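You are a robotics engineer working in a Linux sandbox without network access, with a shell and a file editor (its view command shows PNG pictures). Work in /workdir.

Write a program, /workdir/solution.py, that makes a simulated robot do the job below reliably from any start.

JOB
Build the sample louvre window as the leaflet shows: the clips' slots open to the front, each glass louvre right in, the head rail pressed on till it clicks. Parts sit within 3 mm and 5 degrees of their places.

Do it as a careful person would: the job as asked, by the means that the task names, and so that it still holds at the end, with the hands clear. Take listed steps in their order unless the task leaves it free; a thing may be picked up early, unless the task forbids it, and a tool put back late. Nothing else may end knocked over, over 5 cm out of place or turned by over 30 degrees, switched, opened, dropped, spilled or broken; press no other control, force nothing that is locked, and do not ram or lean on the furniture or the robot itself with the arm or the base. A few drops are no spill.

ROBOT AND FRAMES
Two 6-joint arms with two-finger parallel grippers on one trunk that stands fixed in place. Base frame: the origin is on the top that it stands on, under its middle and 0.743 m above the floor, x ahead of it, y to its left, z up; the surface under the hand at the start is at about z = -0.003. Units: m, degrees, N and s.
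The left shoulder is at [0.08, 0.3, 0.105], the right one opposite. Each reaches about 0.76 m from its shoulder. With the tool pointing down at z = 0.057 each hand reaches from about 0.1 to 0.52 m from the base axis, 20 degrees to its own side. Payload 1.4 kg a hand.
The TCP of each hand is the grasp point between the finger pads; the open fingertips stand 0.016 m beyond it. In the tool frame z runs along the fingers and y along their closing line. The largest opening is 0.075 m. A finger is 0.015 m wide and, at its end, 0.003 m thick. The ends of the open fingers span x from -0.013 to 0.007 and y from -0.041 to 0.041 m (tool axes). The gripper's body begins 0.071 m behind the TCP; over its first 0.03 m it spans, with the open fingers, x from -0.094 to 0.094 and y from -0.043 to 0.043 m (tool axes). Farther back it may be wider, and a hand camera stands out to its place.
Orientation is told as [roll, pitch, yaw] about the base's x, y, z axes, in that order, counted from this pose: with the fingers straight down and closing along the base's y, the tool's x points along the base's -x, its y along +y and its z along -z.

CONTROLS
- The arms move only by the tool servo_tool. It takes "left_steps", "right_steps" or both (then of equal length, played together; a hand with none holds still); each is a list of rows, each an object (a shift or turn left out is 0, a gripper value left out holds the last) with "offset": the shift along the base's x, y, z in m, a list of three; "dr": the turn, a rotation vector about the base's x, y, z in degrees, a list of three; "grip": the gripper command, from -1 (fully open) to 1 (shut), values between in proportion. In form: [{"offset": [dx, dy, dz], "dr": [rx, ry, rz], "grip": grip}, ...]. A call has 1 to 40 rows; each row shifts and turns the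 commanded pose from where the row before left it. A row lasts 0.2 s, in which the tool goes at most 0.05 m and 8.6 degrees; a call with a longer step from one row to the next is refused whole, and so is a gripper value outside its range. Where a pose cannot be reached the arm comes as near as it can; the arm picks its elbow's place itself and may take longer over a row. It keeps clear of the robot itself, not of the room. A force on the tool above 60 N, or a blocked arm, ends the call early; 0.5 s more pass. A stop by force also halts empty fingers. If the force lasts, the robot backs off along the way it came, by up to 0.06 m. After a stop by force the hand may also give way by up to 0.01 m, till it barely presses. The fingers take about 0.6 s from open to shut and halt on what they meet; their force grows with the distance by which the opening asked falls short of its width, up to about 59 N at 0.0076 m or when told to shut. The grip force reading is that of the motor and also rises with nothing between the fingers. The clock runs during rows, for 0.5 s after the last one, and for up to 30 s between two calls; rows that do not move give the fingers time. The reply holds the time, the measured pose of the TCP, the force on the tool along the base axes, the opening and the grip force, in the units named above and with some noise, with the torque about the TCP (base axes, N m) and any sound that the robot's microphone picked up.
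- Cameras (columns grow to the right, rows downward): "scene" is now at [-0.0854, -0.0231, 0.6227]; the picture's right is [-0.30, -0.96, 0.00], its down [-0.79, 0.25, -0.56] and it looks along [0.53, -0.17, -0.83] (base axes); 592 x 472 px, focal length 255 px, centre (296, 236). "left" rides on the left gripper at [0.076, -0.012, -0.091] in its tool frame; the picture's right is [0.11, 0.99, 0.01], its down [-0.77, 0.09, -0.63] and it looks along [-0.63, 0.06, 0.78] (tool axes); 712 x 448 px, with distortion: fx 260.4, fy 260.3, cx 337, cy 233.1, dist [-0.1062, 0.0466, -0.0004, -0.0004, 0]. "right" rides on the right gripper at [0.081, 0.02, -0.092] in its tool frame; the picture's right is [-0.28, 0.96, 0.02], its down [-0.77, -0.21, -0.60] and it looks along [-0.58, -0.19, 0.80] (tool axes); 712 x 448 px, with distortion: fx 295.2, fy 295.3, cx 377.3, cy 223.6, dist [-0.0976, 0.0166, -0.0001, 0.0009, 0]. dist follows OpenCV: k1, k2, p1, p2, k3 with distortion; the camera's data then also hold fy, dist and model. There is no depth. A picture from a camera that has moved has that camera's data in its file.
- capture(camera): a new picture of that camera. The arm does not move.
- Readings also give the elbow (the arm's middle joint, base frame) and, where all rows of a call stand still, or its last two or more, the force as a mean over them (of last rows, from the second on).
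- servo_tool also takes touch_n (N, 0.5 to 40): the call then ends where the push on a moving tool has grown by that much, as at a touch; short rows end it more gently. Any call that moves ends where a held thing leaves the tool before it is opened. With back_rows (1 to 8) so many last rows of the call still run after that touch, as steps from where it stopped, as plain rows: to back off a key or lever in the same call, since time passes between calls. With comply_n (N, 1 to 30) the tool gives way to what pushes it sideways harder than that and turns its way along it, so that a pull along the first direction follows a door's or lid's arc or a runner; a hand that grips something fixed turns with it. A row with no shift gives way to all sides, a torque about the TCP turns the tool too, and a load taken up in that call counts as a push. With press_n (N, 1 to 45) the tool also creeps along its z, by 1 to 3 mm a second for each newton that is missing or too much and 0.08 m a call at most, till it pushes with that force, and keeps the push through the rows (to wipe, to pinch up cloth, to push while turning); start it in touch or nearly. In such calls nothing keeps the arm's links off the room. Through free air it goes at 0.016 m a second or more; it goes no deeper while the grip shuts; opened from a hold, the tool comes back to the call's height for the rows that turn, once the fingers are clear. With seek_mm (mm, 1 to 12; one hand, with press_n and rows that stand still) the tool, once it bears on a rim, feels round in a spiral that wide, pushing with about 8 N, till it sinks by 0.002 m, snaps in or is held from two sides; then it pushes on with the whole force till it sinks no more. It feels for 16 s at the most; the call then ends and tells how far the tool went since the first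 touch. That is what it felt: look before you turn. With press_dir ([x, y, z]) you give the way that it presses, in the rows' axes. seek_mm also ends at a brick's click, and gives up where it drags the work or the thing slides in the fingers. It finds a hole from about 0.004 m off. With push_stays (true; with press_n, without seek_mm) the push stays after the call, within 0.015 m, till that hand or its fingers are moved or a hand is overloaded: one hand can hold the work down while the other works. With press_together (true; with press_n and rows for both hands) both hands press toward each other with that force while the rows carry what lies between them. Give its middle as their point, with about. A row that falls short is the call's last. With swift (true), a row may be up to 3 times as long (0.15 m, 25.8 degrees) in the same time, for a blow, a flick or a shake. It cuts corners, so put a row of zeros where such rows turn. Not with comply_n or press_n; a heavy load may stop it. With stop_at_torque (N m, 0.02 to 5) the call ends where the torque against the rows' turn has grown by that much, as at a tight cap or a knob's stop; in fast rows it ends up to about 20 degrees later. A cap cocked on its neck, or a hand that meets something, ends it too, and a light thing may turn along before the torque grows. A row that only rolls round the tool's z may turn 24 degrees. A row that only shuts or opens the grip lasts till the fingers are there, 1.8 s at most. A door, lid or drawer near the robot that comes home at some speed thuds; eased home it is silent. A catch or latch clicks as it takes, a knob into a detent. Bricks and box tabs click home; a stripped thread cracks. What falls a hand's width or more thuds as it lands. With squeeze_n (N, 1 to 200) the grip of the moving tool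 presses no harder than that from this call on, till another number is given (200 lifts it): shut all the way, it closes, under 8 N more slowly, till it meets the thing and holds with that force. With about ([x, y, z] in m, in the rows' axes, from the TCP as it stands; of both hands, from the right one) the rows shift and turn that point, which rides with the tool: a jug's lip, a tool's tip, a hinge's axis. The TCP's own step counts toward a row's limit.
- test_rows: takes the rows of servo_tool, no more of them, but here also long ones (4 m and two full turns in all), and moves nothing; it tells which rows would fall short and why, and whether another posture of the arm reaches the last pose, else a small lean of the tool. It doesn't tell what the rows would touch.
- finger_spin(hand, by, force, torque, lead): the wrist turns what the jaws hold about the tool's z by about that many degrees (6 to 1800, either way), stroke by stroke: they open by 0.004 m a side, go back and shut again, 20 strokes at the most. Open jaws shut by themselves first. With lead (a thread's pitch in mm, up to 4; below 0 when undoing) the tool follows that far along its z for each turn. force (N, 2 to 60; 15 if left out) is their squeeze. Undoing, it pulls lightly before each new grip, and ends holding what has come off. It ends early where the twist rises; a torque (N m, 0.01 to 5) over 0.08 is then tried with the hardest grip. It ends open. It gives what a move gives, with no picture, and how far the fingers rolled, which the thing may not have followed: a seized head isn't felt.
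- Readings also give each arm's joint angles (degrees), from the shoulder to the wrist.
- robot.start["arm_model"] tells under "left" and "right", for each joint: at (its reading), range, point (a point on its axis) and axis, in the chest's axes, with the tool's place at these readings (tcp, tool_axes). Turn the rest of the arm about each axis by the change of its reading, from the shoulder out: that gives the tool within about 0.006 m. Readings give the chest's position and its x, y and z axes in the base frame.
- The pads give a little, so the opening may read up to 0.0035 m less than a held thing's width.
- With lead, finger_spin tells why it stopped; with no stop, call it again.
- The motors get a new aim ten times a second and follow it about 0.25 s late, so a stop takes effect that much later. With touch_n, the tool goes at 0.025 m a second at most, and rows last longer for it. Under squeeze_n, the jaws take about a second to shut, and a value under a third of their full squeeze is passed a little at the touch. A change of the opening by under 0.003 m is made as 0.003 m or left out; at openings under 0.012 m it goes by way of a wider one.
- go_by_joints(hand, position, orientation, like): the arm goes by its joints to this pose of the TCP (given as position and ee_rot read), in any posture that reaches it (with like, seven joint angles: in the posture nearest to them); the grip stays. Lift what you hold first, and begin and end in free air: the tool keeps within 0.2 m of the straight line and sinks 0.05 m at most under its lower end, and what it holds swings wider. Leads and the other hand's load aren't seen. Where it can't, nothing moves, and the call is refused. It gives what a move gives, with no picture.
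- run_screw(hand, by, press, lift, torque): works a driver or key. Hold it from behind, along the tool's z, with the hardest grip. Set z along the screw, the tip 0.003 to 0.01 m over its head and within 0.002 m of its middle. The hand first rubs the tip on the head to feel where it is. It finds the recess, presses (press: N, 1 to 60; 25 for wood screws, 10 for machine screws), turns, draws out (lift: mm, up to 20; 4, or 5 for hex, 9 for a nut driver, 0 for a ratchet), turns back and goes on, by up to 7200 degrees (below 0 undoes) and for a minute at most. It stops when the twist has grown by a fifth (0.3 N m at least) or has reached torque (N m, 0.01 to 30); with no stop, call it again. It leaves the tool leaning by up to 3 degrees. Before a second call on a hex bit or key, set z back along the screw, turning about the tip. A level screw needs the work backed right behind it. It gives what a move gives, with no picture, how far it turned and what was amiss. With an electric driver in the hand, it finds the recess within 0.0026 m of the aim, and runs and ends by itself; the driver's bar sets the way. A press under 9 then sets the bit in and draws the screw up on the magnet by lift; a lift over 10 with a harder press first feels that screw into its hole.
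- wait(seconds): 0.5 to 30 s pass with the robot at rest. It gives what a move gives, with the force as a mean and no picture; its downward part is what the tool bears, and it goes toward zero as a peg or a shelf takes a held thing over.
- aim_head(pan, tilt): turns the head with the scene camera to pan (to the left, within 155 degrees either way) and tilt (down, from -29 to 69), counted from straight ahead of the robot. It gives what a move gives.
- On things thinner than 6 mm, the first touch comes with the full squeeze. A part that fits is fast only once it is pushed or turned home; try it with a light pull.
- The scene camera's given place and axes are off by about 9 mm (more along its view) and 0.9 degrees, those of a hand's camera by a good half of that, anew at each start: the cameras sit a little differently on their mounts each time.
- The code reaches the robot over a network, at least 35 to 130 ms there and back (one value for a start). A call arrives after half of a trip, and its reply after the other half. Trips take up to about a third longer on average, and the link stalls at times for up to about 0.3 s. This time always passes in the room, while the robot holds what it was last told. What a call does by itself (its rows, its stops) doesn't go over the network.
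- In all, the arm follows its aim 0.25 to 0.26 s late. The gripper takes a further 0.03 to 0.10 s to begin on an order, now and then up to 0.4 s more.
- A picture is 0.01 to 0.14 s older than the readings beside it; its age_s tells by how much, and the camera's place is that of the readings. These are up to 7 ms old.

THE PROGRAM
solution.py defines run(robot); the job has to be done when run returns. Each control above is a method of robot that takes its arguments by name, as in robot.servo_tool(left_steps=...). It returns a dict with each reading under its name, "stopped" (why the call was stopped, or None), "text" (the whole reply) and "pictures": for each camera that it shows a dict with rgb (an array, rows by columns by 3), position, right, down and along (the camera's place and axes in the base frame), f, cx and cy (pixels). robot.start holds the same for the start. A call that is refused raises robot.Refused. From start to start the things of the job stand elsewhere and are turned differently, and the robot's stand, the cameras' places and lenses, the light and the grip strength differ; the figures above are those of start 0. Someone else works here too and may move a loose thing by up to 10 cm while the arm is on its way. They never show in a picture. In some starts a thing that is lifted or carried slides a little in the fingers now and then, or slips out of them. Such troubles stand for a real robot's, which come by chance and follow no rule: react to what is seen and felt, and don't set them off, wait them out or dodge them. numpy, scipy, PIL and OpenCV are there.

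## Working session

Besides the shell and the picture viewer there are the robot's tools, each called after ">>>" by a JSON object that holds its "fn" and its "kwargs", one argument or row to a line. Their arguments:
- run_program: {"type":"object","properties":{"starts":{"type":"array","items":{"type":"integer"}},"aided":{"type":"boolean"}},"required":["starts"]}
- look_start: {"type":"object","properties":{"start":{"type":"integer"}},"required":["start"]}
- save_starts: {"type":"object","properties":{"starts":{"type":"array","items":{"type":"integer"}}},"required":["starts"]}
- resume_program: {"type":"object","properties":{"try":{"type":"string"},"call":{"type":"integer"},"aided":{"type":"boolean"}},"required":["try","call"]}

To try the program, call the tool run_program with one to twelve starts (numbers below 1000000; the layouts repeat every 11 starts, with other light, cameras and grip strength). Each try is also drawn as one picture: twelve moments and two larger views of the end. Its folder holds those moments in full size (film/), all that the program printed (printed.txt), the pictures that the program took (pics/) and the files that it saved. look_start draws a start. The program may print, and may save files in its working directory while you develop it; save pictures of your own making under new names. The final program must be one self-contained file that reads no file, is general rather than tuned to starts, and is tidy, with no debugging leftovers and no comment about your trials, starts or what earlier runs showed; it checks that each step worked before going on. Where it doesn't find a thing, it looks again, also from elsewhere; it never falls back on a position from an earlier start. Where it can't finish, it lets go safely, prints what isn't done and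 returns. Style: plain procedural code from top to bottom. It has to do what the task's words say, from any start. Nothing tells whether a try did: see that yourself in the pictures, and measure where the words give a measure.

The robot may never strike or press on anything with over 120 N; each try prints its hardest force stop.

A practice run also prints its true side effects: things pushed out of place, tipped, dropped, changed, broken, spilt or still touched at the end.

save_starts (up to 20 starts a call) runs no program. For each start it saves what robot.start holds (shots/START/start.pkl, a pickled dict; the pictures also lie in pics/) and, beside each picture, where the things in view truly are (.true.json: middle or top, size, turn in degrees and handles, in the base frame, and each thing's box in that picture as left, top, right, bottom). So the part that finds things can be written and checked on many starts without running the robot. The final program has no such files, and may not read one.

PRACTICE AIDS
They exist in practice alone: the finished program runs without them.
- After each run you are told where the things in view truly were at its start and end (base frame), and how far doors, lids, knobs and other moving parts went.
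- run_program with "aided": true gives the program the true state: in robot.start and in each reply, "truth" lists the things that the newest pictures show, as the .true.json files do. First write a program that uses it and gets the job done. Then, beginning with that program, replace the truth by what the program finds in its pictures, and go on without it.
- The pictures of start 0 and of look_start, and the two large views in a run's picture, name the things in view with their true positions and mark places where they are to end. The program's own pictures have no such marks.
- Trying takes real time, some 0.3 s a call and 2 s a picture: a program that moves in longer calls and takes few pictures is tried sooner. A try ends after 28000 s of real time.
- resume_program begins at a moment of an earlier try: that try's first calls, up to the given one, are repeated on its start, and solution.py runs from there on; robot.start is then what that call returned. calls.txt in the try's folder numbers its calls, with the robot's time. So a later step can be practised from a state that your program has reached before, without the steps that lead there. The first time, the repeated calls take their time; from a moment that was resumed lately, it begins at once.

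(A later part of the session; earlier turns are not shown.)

>>> {"fn": "run_program", "kwargs": {
  "starts": [161,162,163,164,165,166,167,168,169,170,171,172]
}}

```text
start 161: the program ran to its end; ended at 1088 s after 583 calls; force stops 0; side effects: none; picture: runs/081_start161/film.png
truly, at the start (base frame, m): louvre frame middle [0.442, -0.13, 0.108], turned -134.0 degrees; left blade clip middle [0.526, -0.267, 0.021], turned 68.0 degrees; right blade clip middle [0.267, -0.16, 0.021], turned 174.0 degrees; glass louvre middle [0.308, 0.221, 0.046], turned 141.0 degrees; left blade clip middle [0.657, -0.392, 0.021], turned 129.0 degrees; right blade clip middle [0.548, -0.378, 0.021], turned -124.0 degrees; glass louvre middle [0.282, 0.189, 0.046], turned 141.0 degrees; left blade clip middle [0.348, -0.082, 0.021], turned -56.0 degrees; right blade clip middle [0.598, -0.311, 0.021], turned -42.0 degrees; glass louvre middle [0.256, 0.158, 0.046], turned 141.0 degrees; left blade clip middle [0.265, 0.017, 0.021], turned -48.0 degrees; right blade clip middle [0.174, -0.023, 0.021], turned 135.0 degrees; glass louvre middle [0.231, 0.126, 0.046], turned 141.0 degrees; head rail middle [0.71, -0.16, 0.013], turned 177.0 degrees; blade stand middle [0.269, 0.174, 0.014], turned 141.0 degrees; leaflet middle [0.415, -0.509, 0.128], turned 133.0 degrees
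truly, at the end (base frame, m): louvre frame middle [0.338, -0.139, 0.108], turned -149.0 degrees; left blade clip middle [0.433, -0.083, 0.184], turned -148.0 degrees; right blade clip middle [0.243, -0.196, 0.056], turned -149.0 degrees; glass louvre middle [0.329, -0.127, 0.19], turned -149.0 degrees; left blade clip middle [0.434, -0.083, 0.098], turned -149.0 degrees; right blade clip middle [0.243, -0.196, 0.141], turned -149.0 degrees; glass louvre middle [0.329, -0.126, 0.147], turned -149.0 degrees; left blade clip middle [0.434, -0.083, 0.055], turned -149.0 degrees; right blade clip middle [0.243, -0.196, 0.184], turned -149.0 degrees; glass louvre middle [0.331, -0.125, 0.104], turned -149.0 degrees; left blade clip middle [0.433, -0.083, 0.141], turned -148.0 degrees; right blade clip middle [0.243, -0.196, 0.098], turned -150.0 degrees; glass louvre middle [0.331, -0.125, 0.061], turned -149.0 degrees; head rail middle [0.338, -0.139, 0.221], turned -149.0 degrees; blade stand middle [0.269, 0.174, 0.014], turned 141.0 degrees; leaflet middle [0.415, -0.509, 0.128], turned 133.0 degrees
The window is built.

start 162: the program ran to its end; ended at 2067 s after 1122 calls; force stops 0; side effects: none; picture: runs/081_start162/film.png
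truly, at the start (base frame, m): louvre frame middle [0.423, -0.032, 0.093], turned -107.0 degrees; left blade clip middle [0.493, -0.299, 0.016], turned 116.0 degrees; right blade clip middle [0.112, -0.078, 0.016], turned 112.0 degrees; glass louvre middle [0.257, 0.225, 0.038], turned 126.0 degrees; left blade clip middle [0.336, 0.094, 0.016], turned -19.0 degrees; right blade clip middle [0.575, -0.398, 0.016], turned -39.0 degrees; glass louvre middle [0.228, 0.204, 0.038], turned 126.0 degrees; left blade clip middle [0.129, 0.109, 0.016], turned -28.0 degrees; right blade clip middle [0.176, -0.123, 0.016], turned -159.0 degrees; glass louvre middle [0.198, 0.183, 0.038], turned 126.0 degrees; left blade clip middle [0.612, -0.275, 0.016], turned 152.0 degrees; right blade clip middle [0.523, -0.243, 0.016], turned -29.0 degrees; glass louvre middle [0.169, 0.162, 0.038], turned 126.0 degrees; head rail middle [0.712, -0.199, 0.009], turned 121.0 degrees; blade stand middle [0.213, 0.194, 0.009], turned 126.0 degrees; leaflet middle [0.449, -0.53, 0.122], turned 142.0 degrees
truly, at the end (base frame, m): louvre frame middle [0.378, -0.145, 0.093], turned -154.0 degrees; right blade clip middle [0.291, -0.189, 0.084], turned -153.0 degrees; glass louvre middle [0.373, -0.132, 0.052], turned -153.0 degrees; left blade clip middle [0.466, -0.101, 0.16], turned -153.0 degrees; right blade clip middle [0.29, -0.189, 0.16], turned -153.0 degrees; glass louvre middle [0.373, -0.132, 0.089], turned -153.0 degrees; right blade clip middle [0.291, -0.189, 0.046], turned -153.0 degrees; glass louvre middle [0.373, -0.132, 0.127], turned -153.0 degrees; right blade clip middle [0.291, -0.189, 0.122], turned -153.0 degrees; glass louvre middle [0.373, -0.132, 0.165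], turned -153.0 degrees; head rail middle [0.384, -0.146, 0.201], turned 26.0 degrees; blade stand middle [0.213, 0.194, 0.009], turned 126.0 degrees; leaflet middle [0.449, -0.53, 0.122], turned 142.0 degrees
Trying again: the head rail does not click
Trying again: the head rail does not click
Trying again: the head rail does not click
Trying again: the head rail does not click
The window is not finished: the head rail does not click. Parts found but not fitted: [].

start 163: the program ran to its end; ended at 1268 s after 631 calls; force stops 0; side effects: none; picture: runs/081_start163/film.png
truly, at the start (base frame, m): louvre frame middle [0.399, -0.141, 0.087], turned 71.0 degrees; left blade clip middle [0.586, -0.157, 0.012], turned 168.0 degrees; right blade clip middle [0.209, -0.006, 0.012], turned 146.0 degrees; glass louvre middle [0.274, 0.23, 0.034], turned 144.0 degrees; left blade clip middle [0.149, 0.048, 0.012], turned 148.0 degrees; right blade clip middle [0.772, -0.285, 0.012], turned 159.0 degrees; glass louvre middle [0.253, 0.201, 0.034], turned 144.0 degrees; left blade clip middle [0.224, -0.122, 0.012], turned 132.0 degrees; right blade clip middle [0.672, -0.31, 0.012], turned 130.0 degrees; glass louvre middle [0.232, 0.173, 0.034], turned 144.0 degrees; left blade clip middle [0.325, -0.032, 0.012], turned 135.0 degrees; right blade clip middle [0.556, -0.361, 0.012], turned 145.0 degrees; glass louvre middle [0.212, 0.144, 0.034], turned 144.0 degrees; head rail middle [0.711, -0.089, 0.006], turned 158.0 degrees; leaflet middle [0.453, -0.487, 0.123], turned 143.0 degrees; blade stand middle [0.243, 0.187, 0.006], turned 144.0 degrees
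truly, at the end (base frame, m): louvre frame middle [0.335, -0.129, 0.087], turned -147.0 degrees; left blade clip middle [0.415, -0.077, 0.152], turned -145.0 degrees; right blade clip middle [0.255, -0.181, 0.079], turned -147.0 degrees; glass louvre middle [0.328, -0.118, 0.158], turned 33.0 degrees; left blade clip middle [0.415, -0.077, 0.115], turned -145.0 degrees; right blade clip middle [0.255, -0.181, 0.152], turned -148.0 degrees; glass louvre middle [0.327, -0.118, 0.121], turned 33.0 degrees; left blade clip middle [0.415, -0.077, 0.042], turned -146.0 degrees; right blade clip middle [0.255, -0.181, 0.115], turned -147.0 degrees; glass louvre middle [0.327, -0.118, 0.047], turned 33.0 degrees; left blade clip middle [0.415, -0.077, 0.079], turned -146.0 degrees; right blade clip middle [0.255, -0.181, 0.042], turned -147.0 degrees; glass louvre middle [0.327, -0.118, 0.084], turned 33.0 degrees; head rail middle [0.335, -0.129, 0.184], turned -147.0 degrees; blade stand middle [0.242, 0.187, 0.006], turned 144.0 degrees; leaflet middle [0.453, -0.487, 0.123], turned 143.0 degrees
The window is built.

start 164: the program ran to its end; ended at 1815 s after 931 calls; force stops 1, the hardest at 60 N; side effects: none; picture: runs/081_start164/film.png
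truly, at the start (base frame, m): louvre frame middle [0.426, -0.134, 0.099], turned 63.0 degrees; left blade clip middle [0.666, -0.35, 0.016], turned -27.0 degrees; right blade clip middle [0.703, -0.272, 0.016], turned -43.0 degrees; glass louvre middle [0.374, 0.205, 0.039], turned 157.0 degrees; left blade clip middle [0.243, 0.011, 0.016], turned -24.0 degrees; right blade clip middle [0.178, 0.122, 0.016], turned 0.0 degrees; glass louvre middle [0.359, 0.169, 0.039], turned 157.0 degrees; left blade clip middle [0.064, -0.09, 0.016], turned 166.0 degrees; right blade clip middle [0.626, -0.221, 0.016], turned 28.0 degrees; glass louvre middle [0.343, 0.133, 0.039], turned 157.0 degrees; left blade clip middle [0.249, -0.111, 0.016], turned -171.0 degrees; right blade clip middle [0.565, -0.303, 0.016], turned 152.0 degrees; glass louvre middle [0.328, 0.097, 0.039], turned 157.0 degrees; head rail middle [0.751, -0.153, 0.008], turned 112.0 degrees; blade stand middle [0.351, 0.151, 0.009], turned 157.0 degrees; leaflet middle [0.568, -0.527, 0.127], turned 134.0 degrees
truly, at the end (base frame, m): louvre frame middle [0.329, -0.148, 0.099], turned -154.0 degrees; left blade clip middle [0.425, -0.103, 0.171], turned -154.0 degrees; right blade clip middle [0.235, -0.194, 0.171], turned -154.0 degrees; glass louvre middle [0.323, -0.135, 0.177], turned -154.0 degrees; left blade clip middle [0.425, -0.102, 0.13], turned -153.0 degrees; right blade clip middle [0.234, -0.194, 0.089], turned -155.0 degrees; glass louvre middle [0.323, -0.135, 0.136], turned -154.0 degrees; left blade clip middle [0.425, -0.103, 0.089], turned -154.0 degrees; right blade clip middle [0.234, -0.194, 0.13], turned -155.0 degrees; glass louvre middle [0.323, -0.135, 0.095], turned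 -154.0 degrees; left blade clip middle [0.425, -0.103, 0.049], turned -154.0 degrees; right blade clip middle [0.234, -0.194, 0.049], turned -155.0 degrees; glass louvre middle [0.323, -0.135, 0.054], turned -154.0 degrees; head rail middle [0.329, -0.148, 0.206], turned 26.0 degrees; blade stand middle [0.351, 0.15, 0.009], turned 157.0 degrees; leaflet middle [0.568, -0.527, 0.127], turned 134.0 degrees
Trying again: the louvre slipped out of the fingers
Trying again: no way to set down the head rail
Trying again: the head rail or the frame is out of place
Trying again: the head rail or the frame is out of place
Trying again: the head rail or the frame is out of place
The window is built.

start 165: the program ran to its end; ended at 1127 s after 603 calls; force stops 0; side effects: none; picture: runs/081_start165/film.png
truly, at the start (base frame, m): louvre frame middle [0.322, -0.161, 0.094], turned -155.0 degrees; left blade clip middle [0.518, -0.406, 0.016], turned -76.0 degrees; right blade clip middle [0.069, -0.081, 0.016], turned 124.0 degrees; glass louvre middle [0.33, 0.125, 0.038], turned 129.0 degrees; left blade clip middle [0.12, -0.133, 0.016], turned 130.0 degrees; right blade clip middle [0.395, -0.431, 0.016], turned -87.0 degrees; glass louvre middle [0.301, 0.102, 0.038], turned 129.0 degrees; left blade clip middle [0.107, 0.095, 0.016], turned -42.0 degrees; right blade clip middle [0.165, -0.047, 0.016], turned -6.0 degrees; glass louvre middle [0.273, 0.079, 0.038], turned 129.0 degrees; left blade clip middle [0.415, -0.51, 0.016], turned 135.0 degrees; right blade clip middle [0.367, -0.327, 0.016], turned 93.0 degrees; glass louvre middle [0.245, 0.056, 0.038], turned 129.0 degrees; head rail middle [0.605, -0.337, 0.009], turned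 111.0 degrees; blade stand middle [0.287, 0.09, 0.009], turned 129.0 degrees; leaflet middle [0.264, -0.601, 0.129], turned 128.0 degrees
truly, at the end (base frame, m): louvre frame middle [0.349, -0.138, 0.094], turned -150.0 degrees; left blade clip middle [0.435, -0.089, 0.161], turned -150.0 degrees; right blade clip middle [0.263, -0.188, 0.085], turned -151.0 degrees; glass louvre middle [0.343, -0.125, 0.052], turned -150.0 degrees; left blade clip middle [0.435, -0.089, 0.085], turned -150.0 degrees; right blade clip middle [0.263, -0.188, 0.161], turned -151.0 degrees; glass louvre middle [0.343, -0.126, 0.09], turned -150.0 degrees; left blade clip middle [0.435, -0.089, 0.046], turned -150.0 degrees; right blade clip middle [0.263, -0.188, 0.123], turned -151.0 degrees; glass louvre middle [0.342, -0.126, 0.128], turned -150.0 degrees; left blade clip middle [0.435, -0.089, 0.123], turned -150.0 degrees; right blade clip middle [0.263, -0.188, 0.046], turned -151.0 degrees; glass louvre middle [0.343, -0.125, 0.167], turned -150.0 degrees; head rail middle [0.349, -0.138, 0.194], turned -150.0 degrees; blade stand middle [0.287, 0.09, 0.009], turned 129.0 degrees; leaflet middle [0.264, -0.601, 0.129], turned 128.0 degrees
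Trying again: the louvre slipped out of the fingers
The window is built.

start 166: the program ran to its end; ended at 1144 s after 613 calls; force stops 0; side effects: none; picture: runs/081_start166/film.png
truly, at the start (base frame, m): louvre frame middle [0.349, -0.213, 0.093], turned 141.0 degrees; left blade clip middle [0.62, -0.27, 0.017], turned 45.0 degrees; right blade clip middle [0.699, -0.33, 0.017], turned -64.0 degrees; glass louvre middle [0.239, 0.205, 0.039], turned 141.0 degrees; left blade clip middle [0.352, 0.044, 0.017], turned -70.0 degrees; right blade clip middle [0.211, 0.011, 0.017], turned 125.0 degrees; glass louvre middle [0.217, 0.177, 0.039], turned 141.0 degrees; left blade clip middle [0.541, -0.288, 0.017], turned -176.0 degrees; right blade clip middle [0.205, -0.112, 0.017], turned 156.0 degrees; glass louvre middle [0.195, 0.15, 0.039], turned 141.0 degrees; left blade clip middle [0.105, -0.019, 0.017], turned 157.0 degrees; right blade clip middle [0.627, -0.396, 0.017], turned 139.0 degrees; glass louvre middle [0.173, 0.122, 0.039], turned 141.0 degrees; head rail middle [0.737, -0.149, 0.01], turned -73.0 degrees; blade stand middle [0.206, 0.163, 0.011], turned 141.0 degrees; leaflet middle [0.493, -0.552, 0.142], turned 141.0 degrees
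truly, at the end (base frame, m): louvre frame middle [0.359, -0.129, 0.093], turned -150.0 degrees; left blade clip middle [0.442, -0.081, 0.158], turned -150.0 degrees; right blade clip middle [0.276, -0.177, 0.121], turned -152.0 degrees; glass louvre middle [0.352, -0.117, 0.089], turned -150.0 degrees; left blade clip middle [0.443, -0.082, 0.121], turned -150.0 degrees; right blade clip middle [0.276, -0.177, 0.084], turned -151.0 degrees; glass louvre middle [0.353, -0.117, 0.052], turned -150.0 degrees; left blade clip middle [0.443, -0.082, 0.047], turned -150.0 degrees; right blade clip middle [0.276, -0.177, 0.047], turned -151.0 degrees; glass louvre middle [0.353, -0.117, 0.126], turned -150.0 degrees; left blade clip middle [0.442, -0.082, 0.084], turned -150.0 degrees; right blade clip middle [0.276, -0.177, 0.158], turned -150.0 degrees; glass louvre middle [0.353, -0.116, 0.163], turned -150.0 degrees; head rail middle [0.359, -0.129, 0.19], turned -150.0 degrees; blade stand middle [0.206, 0.163, 0.011], turned 141.0 degrees; leaflet middle [0.493, -0.552, 0.142], turned 141.0 degrees
The window is built.

start 167: the program ran to its end; ended at 1179 s after 611 calls; force stops 0; side effects: none; picture: runs/081_start167/film.png
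truly, at the start (base frame, m): louvre frame middle [0.31, -0.101, 0.092], turned -129.0 degrees; left blade clip middle [0.571, -0.282, 0.017], turned 13.0 degrees; right blade clip middle [0.197, 0.025, 0.017], turned -53.0 degrees; glass louvre middle [0.305, 0.206, 0.038], turned 124.0 degrees; left blade clip middle [0.63, -0.231, 0.017], turned 149.0 degrees; right blade clip middle [0.568, -0.392, 0.017], turned 120.0 degrees; glass louvre middle [0.276, 0.186, 0.038], turned 124.0 degrees; left blade clip middle [0.073, 0.11, 0.017], turned 137.0 degrees; right blade clip middle [0.452, -0.237, 0.017], turned -34.0 degrees; glass louvre middle [0.247, 0.167, 0.038], turned 124.0 degrees; left blade clip middle [0.094, -0.119, 0.017], turned -121.0 degrees; right blade clip middle [0.128, 0.022, 0.017], turned 159.0 degrees; glass louvre middle [0.218, 0.147, 0.038], turned 124.0 degrees; head rail middle [0.647, -0.128, 0.01], turned 154.0 degrees; blade stand middle [0.262, 0.177, 0.01], turned 124.0 degrees; leaflet middle [0.524, -0.554, 0.121], turned 150.0 degrees
truly, at the end (base frame, m): louvre frame middle [0.335, -0.121, 0.092], turned -144.0 degrees; left blade clip middle [0.413, -0.066, 0.12], turned -143.0 degrees; right blade clip middle [0.258, -0.176, 0.12], turned -145.0 degrees; glass louvre middle [0.327, -0.11, 0.161], turned 36.0 degrees; left blade clip middle [0.412, -0.066, 0.156], turned -144.0 degrees; right blade clip middle [0.258, -0.176, 0.046], turned -144.0 degrees; glass louvre middle [0.327, -0.11, 0.125], turned 36.0 degrees; left blade clip middle [0.413, -0.066, 0.083], turned -144.0 degrees; right blade clip middle [0.258, -0.176, 0.156], turned -145.0 degrees; glass louvre middle [0.328, -0.109, 0.088], turned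 36.0 degrees; left blade clip middle [0.413, -0.065, 0.046], turned -144.0 degrees; right blade clip middle [0.258, -0.176, 0.083], turned -144.0 degrees; glass louvre middle [0.328, -0.109, 0.051], turned 36.0 degrees; head rail middle [0.335, -0.121, 0.188], turned -144.0 degrees; blade stand middle [0.262, 0.177, 0.01], turned 124.0 degrees; leaflet middle [0.524, -0.554, 0.121], turned 150.0 degrees
Trying again: the louvre slipped out of the fingers
The window is built.

start 168: the program ran to its end; ended at 1418 s after 706 calls; force stops 0; side effects: none; picture: runs/081_start168/film.png
truly, at the start (base frame, m): louvre frame middle [0.484, -0.154, 0.101], turned 48.0 degrees; left blade clip middle [0.679, -0.245, 0.013], turned 29.0 degrees; right blade clip middle [0.696, -0.39, 0.013], turned 84.0 degrees; glass louvre middle [0.367, 0.176, 0.038], turned 149.0 degrees; left blade clip middle [0.363, -0.044, 0.013], turned -173.0 degrees; right blade clip middle [0.603, -0.192, 0.013], turned -36.0 degrees; glass louvre middle [0.346, 0.141, 0.038], turned 149.0 degrees; left blade clip middle [0.115, -0.09, 0.013], turned 148.0 degrees; right blade clip middle [0.225, -0.051, 0.013], turned 123.0 degrees; glass louvre middle [0.324, 0.106, 0.038], turned 149.0 degrees; left blade clip middle [0.166, 0.038, 0.013], turned 21.0 degrees; right blade clip middle [0.567, -0.297, 0.013], turned 10.0 degrees; glass louvre middle [0.303, 0.071, 0.038], turned 149.0 degrees; head rail middle [0.743, -0.197, 0.006], turned 145.0 degrees; blade stand middle [0.335, 0.123, 0.006], turned 149.0 degrees; leaflet middle [0.531, -0.508, 0.116], turned 156.0 degrees
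truly, at the end (base frame, m): louvre frame middle [0.349, -0.147, 0.101], turned -150.0 degrees; left blade clip middle [0.446, -0.092, 0.177], turned -150.0 degrees; right blade clip middle [0.252, -0.202, 0.177], turned -150.0 degrees; glass louvre middle [0.342, -0.133, 0.183], turned -150.0 degrees; left blade clip middle [0.446, -0.092, 0.048], turned -150.0 degrees; right blade clip middle [0.253, -0.203, 0.091], turned -150.0 degrees; glass louvre middle [0.342, -0.133, 0.14], turned -150.0 degrees; left blade clip middle [0.446, -0.092, 0.091], turned -150.0 degrees; right blade clip middle [0.253, -0.203, 0.134], turned -151.0 degrees; glass louvre middle [0.342, -0.133, 0.097], turned -150.0 degrees; left blade clip middle [0.446, -0.092, 0.134], turned -150.0 degrees; right blade clip middle [0.252, -0.203, 0.048], turned -150.0 degrees; glass louvre middle [0.342, -0.133, 0.054], turned -150.0 degrees; head rail middle [0.349, -0.147, 0.214], turned -150.0 degrees; blade stand middle [0.335, 0.123, 0.006], turned 149.0 degrees; leaflet middle [0.531, -0.508, 0.116], turned 156.0 degrees
The window is built.

start 169: the program ran to its end; ended at 1088 s after 584 calls; force stops 0; side effects: none; picture: runs/081_start169/film.png
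truly, at the start (base frame, m): louvre frame middle [0.426, -0.136, 0.106], turned -148.0 degrees; left blade clip middle [0.116, -0.092, 0.02], turned -83.0 degrees; right blade clip middle [0.424, -0.289, 0.02], turned 97.0 degrees; glass louvre middle [0.33, 0.216, 0.045], turned 124.0 degrees; left blade clip middle [0.198, 0.036, 0.02], turned -73.0 degrees; right blade clip middle [0.489, -0.412, 0.02], turned -38.0 degrees; glass louvre middle [0.297, 0.193, 0.045], turned 124.0 degrees; left blade clip middle [0.238, -0.051, 0.02], turned -46.0 degrees; right blade clip middle [0.584, -0.377, 0.02], turned -58.0 degrees; glass louvre middle [0.264, 0.17, 0.045], turned 124.0 degrees; left blade clip middle [0.366, -0.002, 0.02], turned 127.0 degrees; right blade clip middle [0.544, -0.475, 0.02], turned -73.0 degrees; glass louvre middle [0.23, 0.147, 0.045], turned 124.0 degrees; head rail middle [0.661, -0.315, 0.012], turned 97.0 degrees; blade stand middle [0.28, 0.181, 0.013], turned 124.0 degrees; leaflet middle [0.378, -0.553, 0.131], turned 125.0 degrees
truly, at the end (base frame, m): louvre frame middle [0.355, -0.161, 0.106], turned -155.0 degrees; left blade clip middle [0.455, -0.114, 0.096], turned -155.0 degrees; right blade clip middle [0.256, -0.208, 0.054], turned -155.0 degrees; glass louvre middle [0.349, -0.146, 0.187], turned -155.0 degrees; right blade clip middle [0.256, -0.208, 0.096], turned -155.0 degrees; glass louvre middle [0.35, -0.146, 0.144], turned -155.0 degrees; left blade clip middle [0.455, -0.114, 0.139], turned -155.0 degrees; right blade clip middle [0.256, -0.208, 0.181], turned -155.0 degrees; glass louvre middle [0.35, -0.146, 0.102], turned -155.0 degrees; left blade clip middle [0.455, -0.114, 0.181], turned -155.0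 degrees; right blade clip middle [0.256, -0.208, 0.139], turned -155.0 degrees; glass louvre middle [0.35, -0.146, 0.06], turned -155.0 degrees; head rail middle [0.355, -0.161, 0.217], turned 25.0 degrees; blade stand middle [0.28, 0.181, 0.013], turned 124.0 degrees; leaflet middle [0.379, -0.558, 0.131], turned 126.0 degrees
Trying again: the left clip slipped out of the fingers
The window is built.

start 170: the program ran to its end; ended at 1157 s after 582 calls; force stops 0; side effects: none; picture: runs/081_start170/film.png
truly, at the start (base frame, m): louvre frame middle [0.34, -0.15, 0.085], turned 165.0 degrees; left blade clip middle [0.572, -0.242, 0.009], turned 176.0 degrees; right blade clip middle [0.659, -0.22, 0.009], turned -13.0 degrees; glass louvre middle [0.339, 0.203, 0.031], turned 130.0 degrees; left blade clip middle [0.189, 0.036, 0.009], turned 6.0 degrees; right blade clip middle [0.145, 0.106, 0.009], turned 147.0 degrees; glass louvre middle [0.312, 0.18, 0.031], turned 130.0 degrees; left blade clip middle [0.677, -0.297, 0.009], turned -71.0 degrees; right blade clip middle [0.514, -0.371, 0.009], turned -67.0 degrees; glass louvre middle [0.285, 0.157, 0.031], turned 130.0 degrees; left blade clip middle [0.122, -0.087, 0.009], turned -59.0 degrees; right blade clip middle [0.133, -0.028, 0.009], turned 90.0 degrees; glass louvre middle [0.258, 0.135, 0.031], turned 130.0 degrees; head rail middle [0.682, -0.065, 0.003], turned 153.0 degrees; blade stand middle [0.298, 0.169, 0.003], turned 130.0 degrees; leaflet middle [0.446, -0.549, 0.118], turned 143.0 degrees
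truly, at the end (base frame, m): louvre frame middle [0.391, -0.125, 0.085], turned -149.0 degrees; left blade clip middle [0.474, -0.076, 0.076], turned -149.0 degrees; right blade clip middle [0.309, -0.175, 0.15], turned -150.0 degrees; glass louvre middle [0.384, -0.114, 0.155], turned -149.0 degrees; left blade clip middle [0.474, -0.076, 0.113], turned -149.0 degrees; right blade clip middle [0.309, -0.175, 0.076], turned -149.0 degrees; glass louvre middle [0.385, -0.113, 0.118], turned -149.0 degrees; left blade clip middle [0.473, -0.077, 0.15], turned -147.0 degrees; right blade clip middle [0.309, -0.175, 0.113], turned -150.0 degrees; glass louvre middle [0.385, -0.113, 0.081], turned -149.0 degrees; left blade clip middle [0.474, -0.076, 0.039], turned -149.0 degrees; right blade clip middle [0.309, -0.175, 0.039], turned -149.0 degrees; glass louvre middle [0.385, -0.113, 0.044], turned -149.0 degrees; head rail middle [0.391, -0.125, 0.182], turned 31.0 degrees; blade stand middle [0.298, 0.169, 0.003], turned 130.0 degrees; leaflet middle [0.446, -0.549, 0.118], turned 143.0 degrees
The window is built.

start 171: the program ran to its end; ended at 1093 s after 543 calls; force stops 0; side effects: none; picture: runs/081_start171/film.png
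truly, at the start (base frame, m): louvre frame middle [0.376, -0.174, 0.092], turned -160.0 degrees; left blade clip middle [0.561, -0.319, 0.013], turned 125.0 degrees; right blade clip middle [0.23, -0.11, 0.013], turned 132.0 degrees; glass louvre middle [0.323, 0.215, 0.036], turned 136.0 degrees; left blade clip middle [0.145, -0.129, 0.013], turned -83.0 degrees; right blade clip middle [0.488, -0.472, 0.013], turned 99.0 degrees; glass louvre middle [0.297, 0.188, 0.036], turned 136.0 degrees; left blade clip middle [0.127, -0.046, 0.013], turned -104.0 degrees; right blade clip middle [0.623, -0.405, 0.013], turned -46.0 degrees; glass louvre middle [0.271, 0.161, 0.036], turned 136.0 degrees; left blade clip middle [0.223, 0.024, 0.013], turned 152.0 degrees; right blade clip middle [0.479, -0.405, 0.013], turned -46.0 degrees; glass louvre middle [0.245, 0.135, 0.036], turned 136.0 degrees; head rail middle [0.663, -0.294, 0.006], turned 120.0 degrees; leaflet middle [0.378, -0.605, 0.124], turned 135.0 degrees; blade stand middle [0.284, 0.175, 0.006], turned 136.0 degrees
truly, at the end (base frame, m): louvre frame middle [0.349, -0.152, 0.092], turned -149.0 degrees; left blade clip middle [0.435, -0.1, 0.044], turned -148.0 degrees; right blade clip middle [0.263, -0.205, 0.083], turned -149.0 degrees; glass louvre middle [0.341, -0.141, 0.166], turned 31.0 degrees; left blade clip middle [0.435, -0.1, 0.083], turned -148.0 degrees; right blade clip middle [0.263, -0.205, 0.044], turned -149.0 degrees; glass louvre middle [0.343, -0.14, 0.127], turned 31.0 degrees; left blade clip middle [0.435, -0.1, 0.161], turned -147.0 degrees; right blade clip middle [0.263, -0.205, 0.161], turned -149.0 degrees; glass louvre middle [0.342, -0.14, 0.089], turned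 31.0 degrees; left blade clip middle [0.435, -0.1, 0.122], turned -149.0 degrees; right blade clip middle [0.263, -0.205, 0.122], turned -150.0 degrees; glass louvre middle [0.341, -0.141, 0.05], turned 31.0 degrees; head rail middle [0.349, -0.152, 0.194], turned -149.0 degrees; blade stand middle [0.284, 0.175, 0.006], turned 136.0 degrees; leaflet middle [0.378, -0.605, 0.124], turned 135.0 degrees
The window is built.

start 172: the program ran to its end; ended at 1326 s after 665 calls; force stops 0; side effects: none; picture: runs/081_start172/film.png
truly, at the start (base frame, m): louvre frame middle [0.442, -0.13, 0.108], turned -134.0 degrees; left blade clip middle [0.526, -0.267, 0.021], turned 68.0 degrees; right blade clip middle [0.267, -0.16, 0.021], turned 174.0 degrees; glass louvre middle [0.308, 0.221, 0.046], turned 141.0 degrees; left blade clip middle [0.657, -0.392, 0.021], turned 129.0 degrees; right blade clip middle [0.548, -0.378, 0.021], turned -124.0 degrees; glass louvre middle [0.282, 0.189, 0.046], turned 141.0 degrees; left blade clip middle [0.348, -0.082, 0.021], turned -56.0 degrees; right blade clip middle [0.598, -0.311, 0.021], turned -42.0 degrees; glass louvre middle [0.256, 0.158, 0.046], turned 141.0 degrees; left blade clip middle [0.265, 0.017, 0.021], turned -48.0 degrees; right blade clip middle [0.174, -0.023, 0.021], turned 135.0 degrees; glass louvre middle [0.231, 0.126, 0.046], turned 141.0 degrees; head rail middle [0.71, -0.16, 0.013], turned 177.0 degrees; blade stand middle [0.269, 0.174, 0.014], turned 141.0 degrees; leaflet middle [0.415, -0.509, 0.128], turned 133.0 degrees
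truly, at the end (base frame, m): louvre frame middle [0.335, -0.142, 0.108], turned -150.0 degrees; left blade clip middle [0.432, -0.086, 0.184], turned -150.0 degrees; right blade clip middle [0.24, -0.198, 0.056], turned -151.0 degrees; glass louvre middle [0.329, -0.128, 0.19], turned -150.0 degrees; left blade clip middle [0.432, -0.086, 0.098], turned -150.0 degrees; right blade clip middle [0.24, -0.198, 0.141], turned -150.0 degrees; glass louvre middle [0.329, -0.128, 0.147], turned -150.0 degrees; left blade clip middle [0.432, -0.086, 0.056], turned -150.0 degrees; right blade clip middle [0.24, -0.198, 0.184], turned -151.0 degrees; glass louvre middle [0.329, -0.128, 0.104], turned -150.0 degrees; left blade clip middle [0.432, -0.086, 0.141], turned -150.0 degrees; right blade clip middle [0.24, -0.198, 0.098], turned -150.0 degrees; glass louvre middle [0.329, -0.128, 0.061], turned -150.0 degrees; head rail middle [0.335, -0.142, 0.221], turned 30.0 degrees; blade stand middle [0.269, 0.173, 0.014], turned 141.0 degrees; leaflet middle [0.415, -0.51, 0.128], turned 133.0 degrees
Trying again: can't get hold of a head rail
The window is built.
```

```bash
cd /workdir && md5sum solution.py dev/final_081.py && ls runs/081_start162 && ls runs/081_start162/pics | tail -30 && cat runs/081_start162/printed.txt && tail -60 runs/081_start162/calls.txt | cut -c1-220
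```

```text
8b98f2b68c6c306c38da83b86cdc007a  solution.py
8b98f2b68c6c306c38da83b86cdc007a  dev/final_081.py
calls.txt
film
film.png
pics
printed.txt
solution.py
835_right.json
835_right.png
856_right.json
856_right.png
877_right.json
877_right.png
899_left.json
899_left.png
900_right.json
900_right.png
903_scene.json
903_scene.png
905_right.json
905_right.png
909_right.json
909_right.png
930_right.json
930_right.png
951_right.json
951_right.png
972_right.json
972_right.png
993_left.json
993_left.png
994_right.json
994_right.png
997_scene.json
997_scene.png
999_right.json
999_right.png
Trying again: the head rail does not click
Trying again: the head rail does not click
Trying again: the head rail does not click
Trying again: the head rail does not click
The window is not finished: the head rail does not click. Parts found but not fitted: [].
1063 1985.4 s servo_tool
1064 1986.5 s servo_tool
1065 1987.7 s servo_tool
1066 1988.9 s servo_tool
1067 1990.1 s servo_tool
1068 1991.3 s servo_tool
1069 1992.5 s servo_tool
1070 1993.7 s servo_tool
1071 1994.9 s servo_tool
1072 1996.0 s servo_tool
1073 1997.2 s servo_tool
1074 1998.4 s servo_tool
1075 1999.6 s servo_tool
1076 2000.8 s servo_tool
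1077 2004.4 s servo_tool
1078 2006.2 s servo_tool
1079 2008.8 s servo_tool
1080 2008.8 s capture
1081 2009.9 s servo_tool
1082 2011.9 s servo_tool
1083 2012.8 s servo_tool
1084 2014.0 s servo_tool
1085 2015.2 s servo_tool
1086 2016.4 s servo_tool
1087 2017.6 s servo_tool
1088 2018.8 s servo_tool
1089 2020.0 s servo_tool
1090 2021.2 s servo_tool
1091 2022.3 s servo_tool
1092 2023.5 s servo_tool
1093 2024.7 s servo_tool
1094 2025.9 s servo_tool
1095 2027.1 s servo_tool
1096 2028.3 s servo_tool
1097 2029.5 s servo_tool
1098 2033.1 s servo_tool
1099 2034.8 s servo_tool
1100 2036.7 s servo_tool
1101 2036.7 s capture
1102 2037.8 s servo_tool
1103 2039.8 s servo_tool
1104 2040.7 s servo_tool
1105 2041.9 s servo_tool
1106 2043.1 s servo_tool
1107 2044.3 s servo_tool
1108 2045.5 s servo_tool
1109 2046.7 s servo_tool
1110 2047.9 s servo_tool
1111 2049.1 s servo_tool
1112 2050.3 s servo_tool
1113 2051.4 s servo_tool
1114 2052.6 s servo_tool
1115 2053.8 s servo_tool
1116 2055.0 s servo_tool
1117 2056.2 s servo_tool
1118 2057.4 s servo_tool
1119 2061.0 s servo_tool
1120 2062.8 s servo_tool
1121 2064.0 s servo_tool
1122 2067.0 s servo_tool
```

```bash
cd /workdir && cat src/g.py
```

```text
# ------------------------------------------------------------------ building

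NUDGE = np.array([3, 3, 0.3, 0.6, 0.1, 1])
SEATED = np.array([0.5, 0.5, 0.7, 1, 0.5, 0.7])


def watch(arm, point, side, whim):
    """Takes that hand to where it sees a point of the frame from one of the frame's sides."""
    target, side = apply(place(W.frame), np.multiply(point, size())), place(W.frame)[:3, :3] @ side
    shots = (look(arm, target, distance, side, cone, W.frame, whim, askance=28)
             for distance, cone in ((245, 35), (290, 50), (210, 65)))
    return next(filter(None, shots), None)


def edges_of(shot, thing):
    """Pixels and normals of the edges that a thing should show in a picture."""
    m = relative(shot, thing, W.x)
    return outline(shot, m, thing.kind, in_view(shot, thing, m))


def measure(part):
    """Sees with both hands where the frame and the held part are. False if one of them is gone."""
    arm, frame_seen, part_seen = part.on, [], []
    for each in (arm, other_arm(arm)):
        shot = take(each)
        frame_seen.append(observe(shot, W.frame, NUDGE))
        part_seen.append(observe(shot, part, SLIP) or observe(shot, part, np.r_[part.kind.radius / 4, SLIP[1:]]))
    return holds(arm, part) and any(part_seen) and part_seen[1] is not False and any(frame_seen)


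def offset(part, at):
    """Shift and turn of a part against a pose in the frame, in that pose's axes."""
    return minus(inv(place(W.frame) @ at) @ place(part), np.eye(4))


def proud(part, at):
    """How far the worse end of a part stands out beyond a pose in the frame."""
    miss = offset(part, at)
    note("proud", part.kind.name, miss)  # dev
    return miss[2] + np.radians(abs(miss[4])) * part.kind.corners[-1, 0] if norm(miss[:2]) < 7 else np.inf


def holding_at(part, at):
    """The tool pose that brings a held part to this pose in the frame."""
    return carrying(part.on, place(W.frame) @ at)


def ways_round(part):
    """The turns after which a part is the same as before."""
    return pose(turn=[0 * Z, 180 * Z, 180 * X, 180 * Y][:4 if part.kind is LOUVRE else 2 if part is W.rail else 1])


def face_outward(part, seat):
    """Of the ways round that a held part fits its seat, takes the easiest one for the arm."""
    ways = part.pose @ ways_round(part)
    part.pose = ways[leeway(solve(part.on, place(W.frame) @ seat @ inv(ways))).argmax()]


def oversee(part, inside, view, whim):
    """Takes the free hand to where it sees both the frame and the held part, clear of the part's way in."""
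    arm = part.on
    arm.bound = solve(arm, holding_at(part, inside @ pose(-50 * Z)))
    shots = (watch(other_arm(arm), *view, whim + more) for more in (5, 100, 200))
    if not any(shot and len(edges_of(shot, part)[0]) > 40 and len(edges_of(shot, W.frame)[0]) > 130 for shot in shots):
        rest(other_arm(arm))
    arm.bound = None


def lead_in(part, ways, inside, *view):
    """Tries ways of poses in the frame, the first three by sight and the rest by feel, till a part is inside."""
    arm, name = part.on, part.kind.name
    if not travel(arm, solve(arm, holding_at(part, ways[0][0]))):
        raise Trouble("the " + name + " did not get to the frame")
    for i, (far, near, nearest, *by_feel) in enumerate(ways):
        oversee(part, inside, view, 100 * i)
        for at, tolerance in ((near, 3), (nearest, 1.3)):
            if not measure(part):
                raise Trouble("the " + name + " or the frame is out of place")
            glide(arm, holding_at(part, at), step=5)
            settle(arm, holding_at(part, at), tolerance, 2)
        note("nearest", offset(part, nearest))  # dev
        glide(arm, *holding_at(part, np.repeat(by_feel, 4, 0)), step=2)
        if measure(part) and proud(part, inside) < 0:
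            return
        if not holds(arm, part):
            set_opening(arm, opening_for(part, inv(part.pose)))
        glide(arm, pose(20 * (place(W.frame) @ inside)[:3, 2]) @ tool(arm), holding_at(part, far), step=4)
        settle(arm, holding_at(part, far), 3, 1)
        doubt(part, SLIP / 2)
    raise Trouble("the " + name + " does not go in")


def stands_out(shot, part):
    """Whether a picture shows those edges of a part that the rest of the work would not give as well."""
    (at, normals), things = edges_of(shot, part), W.things
    W.things = [t for t in things if t is not part]
    own = (cdist(at, np.vstack([edges_of(shot, t)[0] for t in whole(W.frame)])) > 3).all(1)
    W.things = things
    note("own", own.sum(), round(nearness(shot, at, normals, 2.5)[own].sum() / (own.sum() + 3), 2))  # dev
    return nearness(shot, at, normals, 2.5)[own].sum() > 0.38 * (own.sum() + 3)


def confirm(arm, part, side):
    """Sees with that hand, if need be from several places, that a part sits in its seat."""
    shot = take(arm)
    for attempt in range(7):
        if shot and observe(shot, W.frame, NUDGE) and observe(shot, part, 3 * SEATED):
            miss = offset(part, part.pose)
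            note("seated", part.kind.name, miss)  # dev
            near = abs(miss[2]) < 3 and norm(miss[:2]) < 6 and norm(miss[3:]) < 5  # sideways, the seat holds it
            if near and stands_out(shot, part):
                rest(W.left)
                return
            put(part, W.frame, place(W.frame) @ part.pose, SEATED)
        rest(other_arm(arm))
        if attempt == 2:
            search(W.frame)
        shot = watch(arm, np.minimum(part.pose[:3, 3] / size(), 150), side, 200)
    search(part)
    raise Trouble("the " + part.kind.name + " did not stay in its seat")


def lower(clip, height):
    """Takes a clip down its channel as far as the hand has room, easing off wherever it sticks."""
    arm, heights, stuck = clip.on, range(JAMB_TOP - 18, height, -4), 0
    # Drawn a little toward the shoulder, the clip comes free as the wrist yields, instead of wedging.
    down = holding_at(clip, pose(1.5 * X) @ np.array([clip_at(clip.kind, h) for h in heights]))
    down = down[:max(3, np.cumprod(clearance(arm, solve(arm, down), 60, [clip]) > 4).sum())]
    done = 0
    while done < len(down) and stuck < 3:
        steps = down[done:done + 4]
        glide(arm, *steps, step=5)
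        lag = minus(tool(arm), steps[-1])[2]
        note("lower", done, minus(tool(arm), steps[-1]))  # dev
        done += len(steps)
        if lag > 5:
            done, stuck = max(0, done - 1 - int(lag / 4)), stuck + 1
            glide(arm, *(down[done] @ spin(Y, [0, 2, -2, 0])), step=2)
    return down[0]


def fit_clip(kind, level):
    """Dips a corner of the clip's foot into the channel, slides it to the walls, stands it up and lowers it."""
    turn_frame()
    arm, height, clip = W.right, SILL_TOP + level * CLIP_HEIGHT, fetch(spare(kind))

    def at(lean, gap, rise, pull=0):
        # Under a downward push the soft wrist yields outward, away from the near jamb's back wall.
        return pose(X * (pull if kind is RIGHT_CLIP else 0.4 * gap)) @ leaning(kind, lean, gap, rise)

    ways = [[at(0.7, 2, 25), at(1, gap, 9), at(1, gap, 5), at(1, gap, -3), at(1, gap, -10, 2),
             at(1, -1.5, -10, 5), at(0, -1.5, -11, 5), at(0, 0, -16)] for gap in (1.7, 2.5, 1, 2)]
    lead_in(clip, ways, clip_at(kind, JAMB_TOP - 6), (kind.side * CLIP_X, 0, 170), (0, -1, 0.5))
    top = lower(clip, height)
    if holds(arm, clip) and offset(clip, clip_at(kind, JAMB_TOP - 12))[2] > 0:
        glide(arm, pose(Z * 30) @ top, holding_at(clip, ways[0][0]), step=4)
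        raise Trouble("the " + kind.name + " sticks at the top of its channel")
    set_opening(arm, 44 * size() + 15)
    put(clip, W.frame, place(W.frame) @ clip_at(kind, height), SEATED)
    glide(arm, top, before(arm, pose(Z * 19) @ top, 30), step=15)
    confirm(W.left, clip, (-0.4 * kind.side, -1, 0.6))


def fit_louvre(level):
    """Leads one corner of a louvre into the mouth of its slot, then the other, and pushes it right in."""
    turn_frame()
    arm, louvre, corner = W.left, take_louvre(), np.array([97.7, 0, -35]) * size()
    height = SILL_TOP + level * CLIP_HEIGHT
    seat = scaled(spin(X, 90 - SLOT_SLOPE, (0, 13.9, height + 5.7)) @ pose(Z * 35))
    face_outward(louvre, seat)

    def at(out, lead=0, gap=0, up=0, twist=0):
        turn = np.degrees(np.array([0, lead, -twist]) / (2 * corner[0]))
        return seat @ pose(corner + (-gap, up, out * size()), turn) @ pose(-corner)

    ways = [[at(out, 14, gap, up) for out in (78, 62, 57, 44)]
            + [at(44, 14, gap, 4), at(37, 16, gap, 3), at(37, 16, -2, 0, -2.5), at(37, 7, -2, 0, -2.5),
               at(37, 7, -2, 0, 2.5), at(32, 0, -1, 0, 1.5)]
            for gap, up in ((2.5, -2.5), (3.5, -3.5), (2.5, -1.5), (4, -2.5))]
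    lead_in(louvre, ways, at(39), (0, -35, height + 26), (0, -0.2, 1))
    for beyond in (4, 9, 15):
        glide(arm, holding_at(louvre, at(-beyond)), step=3)
        seen = measure(louvre)
        if not seen or proud(louvre, seat) < 1.5:
            break
    seen = seen or observe(take(W.right), W.frame, loose(4, 3))
    if holds(arm, louvre) and not (seen and proud(louvre, seat) < 2.5):
        glide(arm, holding_at(louvre, at(78)), step=4)
        raise Trouble("the louvre does not go right in")
    home = tool(arm)
    put(louvre, W.frame, place(W.frame) @ seat, SEATED)
    glide(arm, home)
    set_opening(arm, 26)
    glide(arm, home @ pose(-55 * Z), step=12)
    confirm(W.right, louvre, (0, -0.3, 1))


def clicked():
    return "snap" in W.heard or "click" in W.heard


def press(arm, at, point, force):
    """Presses down with a point of the tool, ever harder till the rail clicks or that force is reached."""
    q = solve(arm, at)
    way = q - np.outer(np.arange(0, force + 5, 4), give(arm, q, point))
    for i in range(1, len(way)):
        if clicked() or arm.force[2] > force or not follow(arm, way[[i]], still=2):
            break
    note("pressed", 4 * i, arm.force, minus(tool(arm), at))  # dev
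    follow(arm, way[i - 1::-1])


def fit_rail():
    """Dips the back edges of the rail's plugs into the jambs, slides them to the wall and pushes them in."""
    turn_frame()
    arm, rail, seat = W.right, take_rail(), scaled(spin(Z, 180, Z * JAMB_TOP))
    face_outward(rail, seat)
    W.heard = ""

    def at(lean, x, gap, rise, dip=0):
        edge = np.array([0, -11.5, -10]) * size()
        return seat @ pose((x, edge[1] + gap, rise), (9 * lean, dip, 0)) @ pose(-edge)

    ways = [[at(0.7, 0, gap, 22), at(1, x, gap, 8), at(1, x, gap, 4), at(1, x, gap, -3), at(1, x, gap, -8, 1),
             at(1, x, -4, -8, 1), at(0, x, -3, -10, 1), at(0, -1, -1, -15, 2.5)]
            for x, gap in ((-0.7, 1.5), (-2, 2.5), (0.5, 0.5), (-3, 1.5))]
    lead_in(rail, ways, seat @ pose(Z * 8.5 * size()), (0, 0, 170), (0, -1, 0.3))
    press(arm, tool(arm), 10 * Z, 10)
    home = tool(arm)
    put(rail, W.frame, place(W.frame) @ seat @ pose(Z * (0 if clicked() else 1.5)), SEATED)
    glide(arm, home)
    set_opening(arm, 58)
    glide(arm, before(arm, home, 22), before(arm, home), step=12)
    confirm(W.left, rail, (0, -1, 0.3))


def press_rail_home():
    """Till the rail clicks, presses on its middle and its ends with the fingers as upright as they go."""
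    arm = W.right
    for x in (0, 70, -50, 0):
        poses = place(W.frame) @ scaled(spin(Z, 180, (x, 0, JAMB_TOP + 17))) @ spin(Y, np.arange(170, 140, -2))
        poses = poses @ pose(-16 * Z)
        target = poses[np.minimum(leeway(solve(arm, poses)), 5).argmax()]
        if not clicked() and travel(arm, solve(arm, before(arm, target))):
            if observe(take(arm), W.rail, SEATED) is False:
                raise Trouble("the frame is out of place")
            set_opening(arm, 12)
            glide(arm, pose(Z * 6) @ target, step=8)
            settle(arm, pose(Z * 6) @ target, 2, 2)
            press(arm, target, 16 * Z, 52)
            glide(arm, pose(Z * 6) @ target, before(arm, target), step=12)
    if not clicked():
        raise Trouble("the head rail does not click")
    put(W.rail, W.frame, place(W.frame) @ scaled(spin(Z, 180, Z * JAMB_TOP)), SEATED)
    confirm(W.left, W.rail, (0, -1, 0.3))


# ------------------------------------------------------------------ the job


def put_away(arm):
    """Sets down what a hand holds: where it was taken, or else on a free place. False if there is none."""
    thing = held(arm)
    places = list(place(thing.home[0]) @ thing.home[1] @ ways_round(thing))
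    if thing.kind is not LOUVRE:
        places += [pose(np.r_[spot - places[0][:2, 3], 0]) @ places[0] for spot in free_spots(thing, ())]
    for at in [pose(Z * lift) @ at for lift in (0, 4, 8) for at in places]:
        if ease(arm, thing, at, (inv(place(thing)) @ tool(arm))[None])[0] > 0:
            set_down(arm, at)
            return True
    return False


def recover():
    """After a step has failed: finds what has fallen and the frame, and frees the hands for a new try."""
    for arm in W.arms:
        send(arm, [], still=3)
        if held(arm):
            observe(take(arm), held(arm), 3 * SLIP)
    search(W.frame)
    while W.fallen:
        search(W.fallen.pop())
    for arm in W.arms:
        if held(arm) and held(arm).kind is not LOUVRE:
            put_away(arm)
        rest(arm)


def persist(step, *arguments):
    for attempt in range(5):
        try:
            if attempt:
                recover()
            return step(*arguments)
        except Trouble as trouble:
            if attempt == 4:
                raise
            print("Trying again:", trouble)


def clear_hands():
    """Sets down whatever the hands still hold and takes them away from the work."""
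    for arm in W.arms:
        try:
            if held(arm) and not put_away(arm):
                print("Still in the %s hand, for want of a safe place: a %s." % (arm.name, held(arm).kind.name))
            rest(arm)
        except (Trouble, Lost, W.robot.Refused) as trouble:
            print("While clearing the %s hand: %s." % (arm.name, trouble))


def run(robot):
    begin(robot)
    try:
        survey()
        checkpoint("survey")  # dev
        persist(turn_frame)  # dev
        checkpoint("frame")  # dev
        for level in range(4):
            for kind in (LEFT_CLIP, RIGHT_CLIP):
                persist(fit_clip, kind, level)
                checkpoint(kind.name[0].upper() + str(level))  # dev
            persist(fit_louvre, level)
            checkpoint("G" + str(level))  # dev
        persist(fit_rail)
        persist(press_rail_home)
        print("The window is built.")
    except (Trouble, Lost, robot.Refused) as trouble:
        missing = [t.kind.name for t in spare(LEFT_CLIP, RIGHT_CLIP, LOUVRE, RAIL)]
        print("The window is not finished: %s. Parts found but not fitted: %s." % (trouble, missing))
    clear_hands()
```

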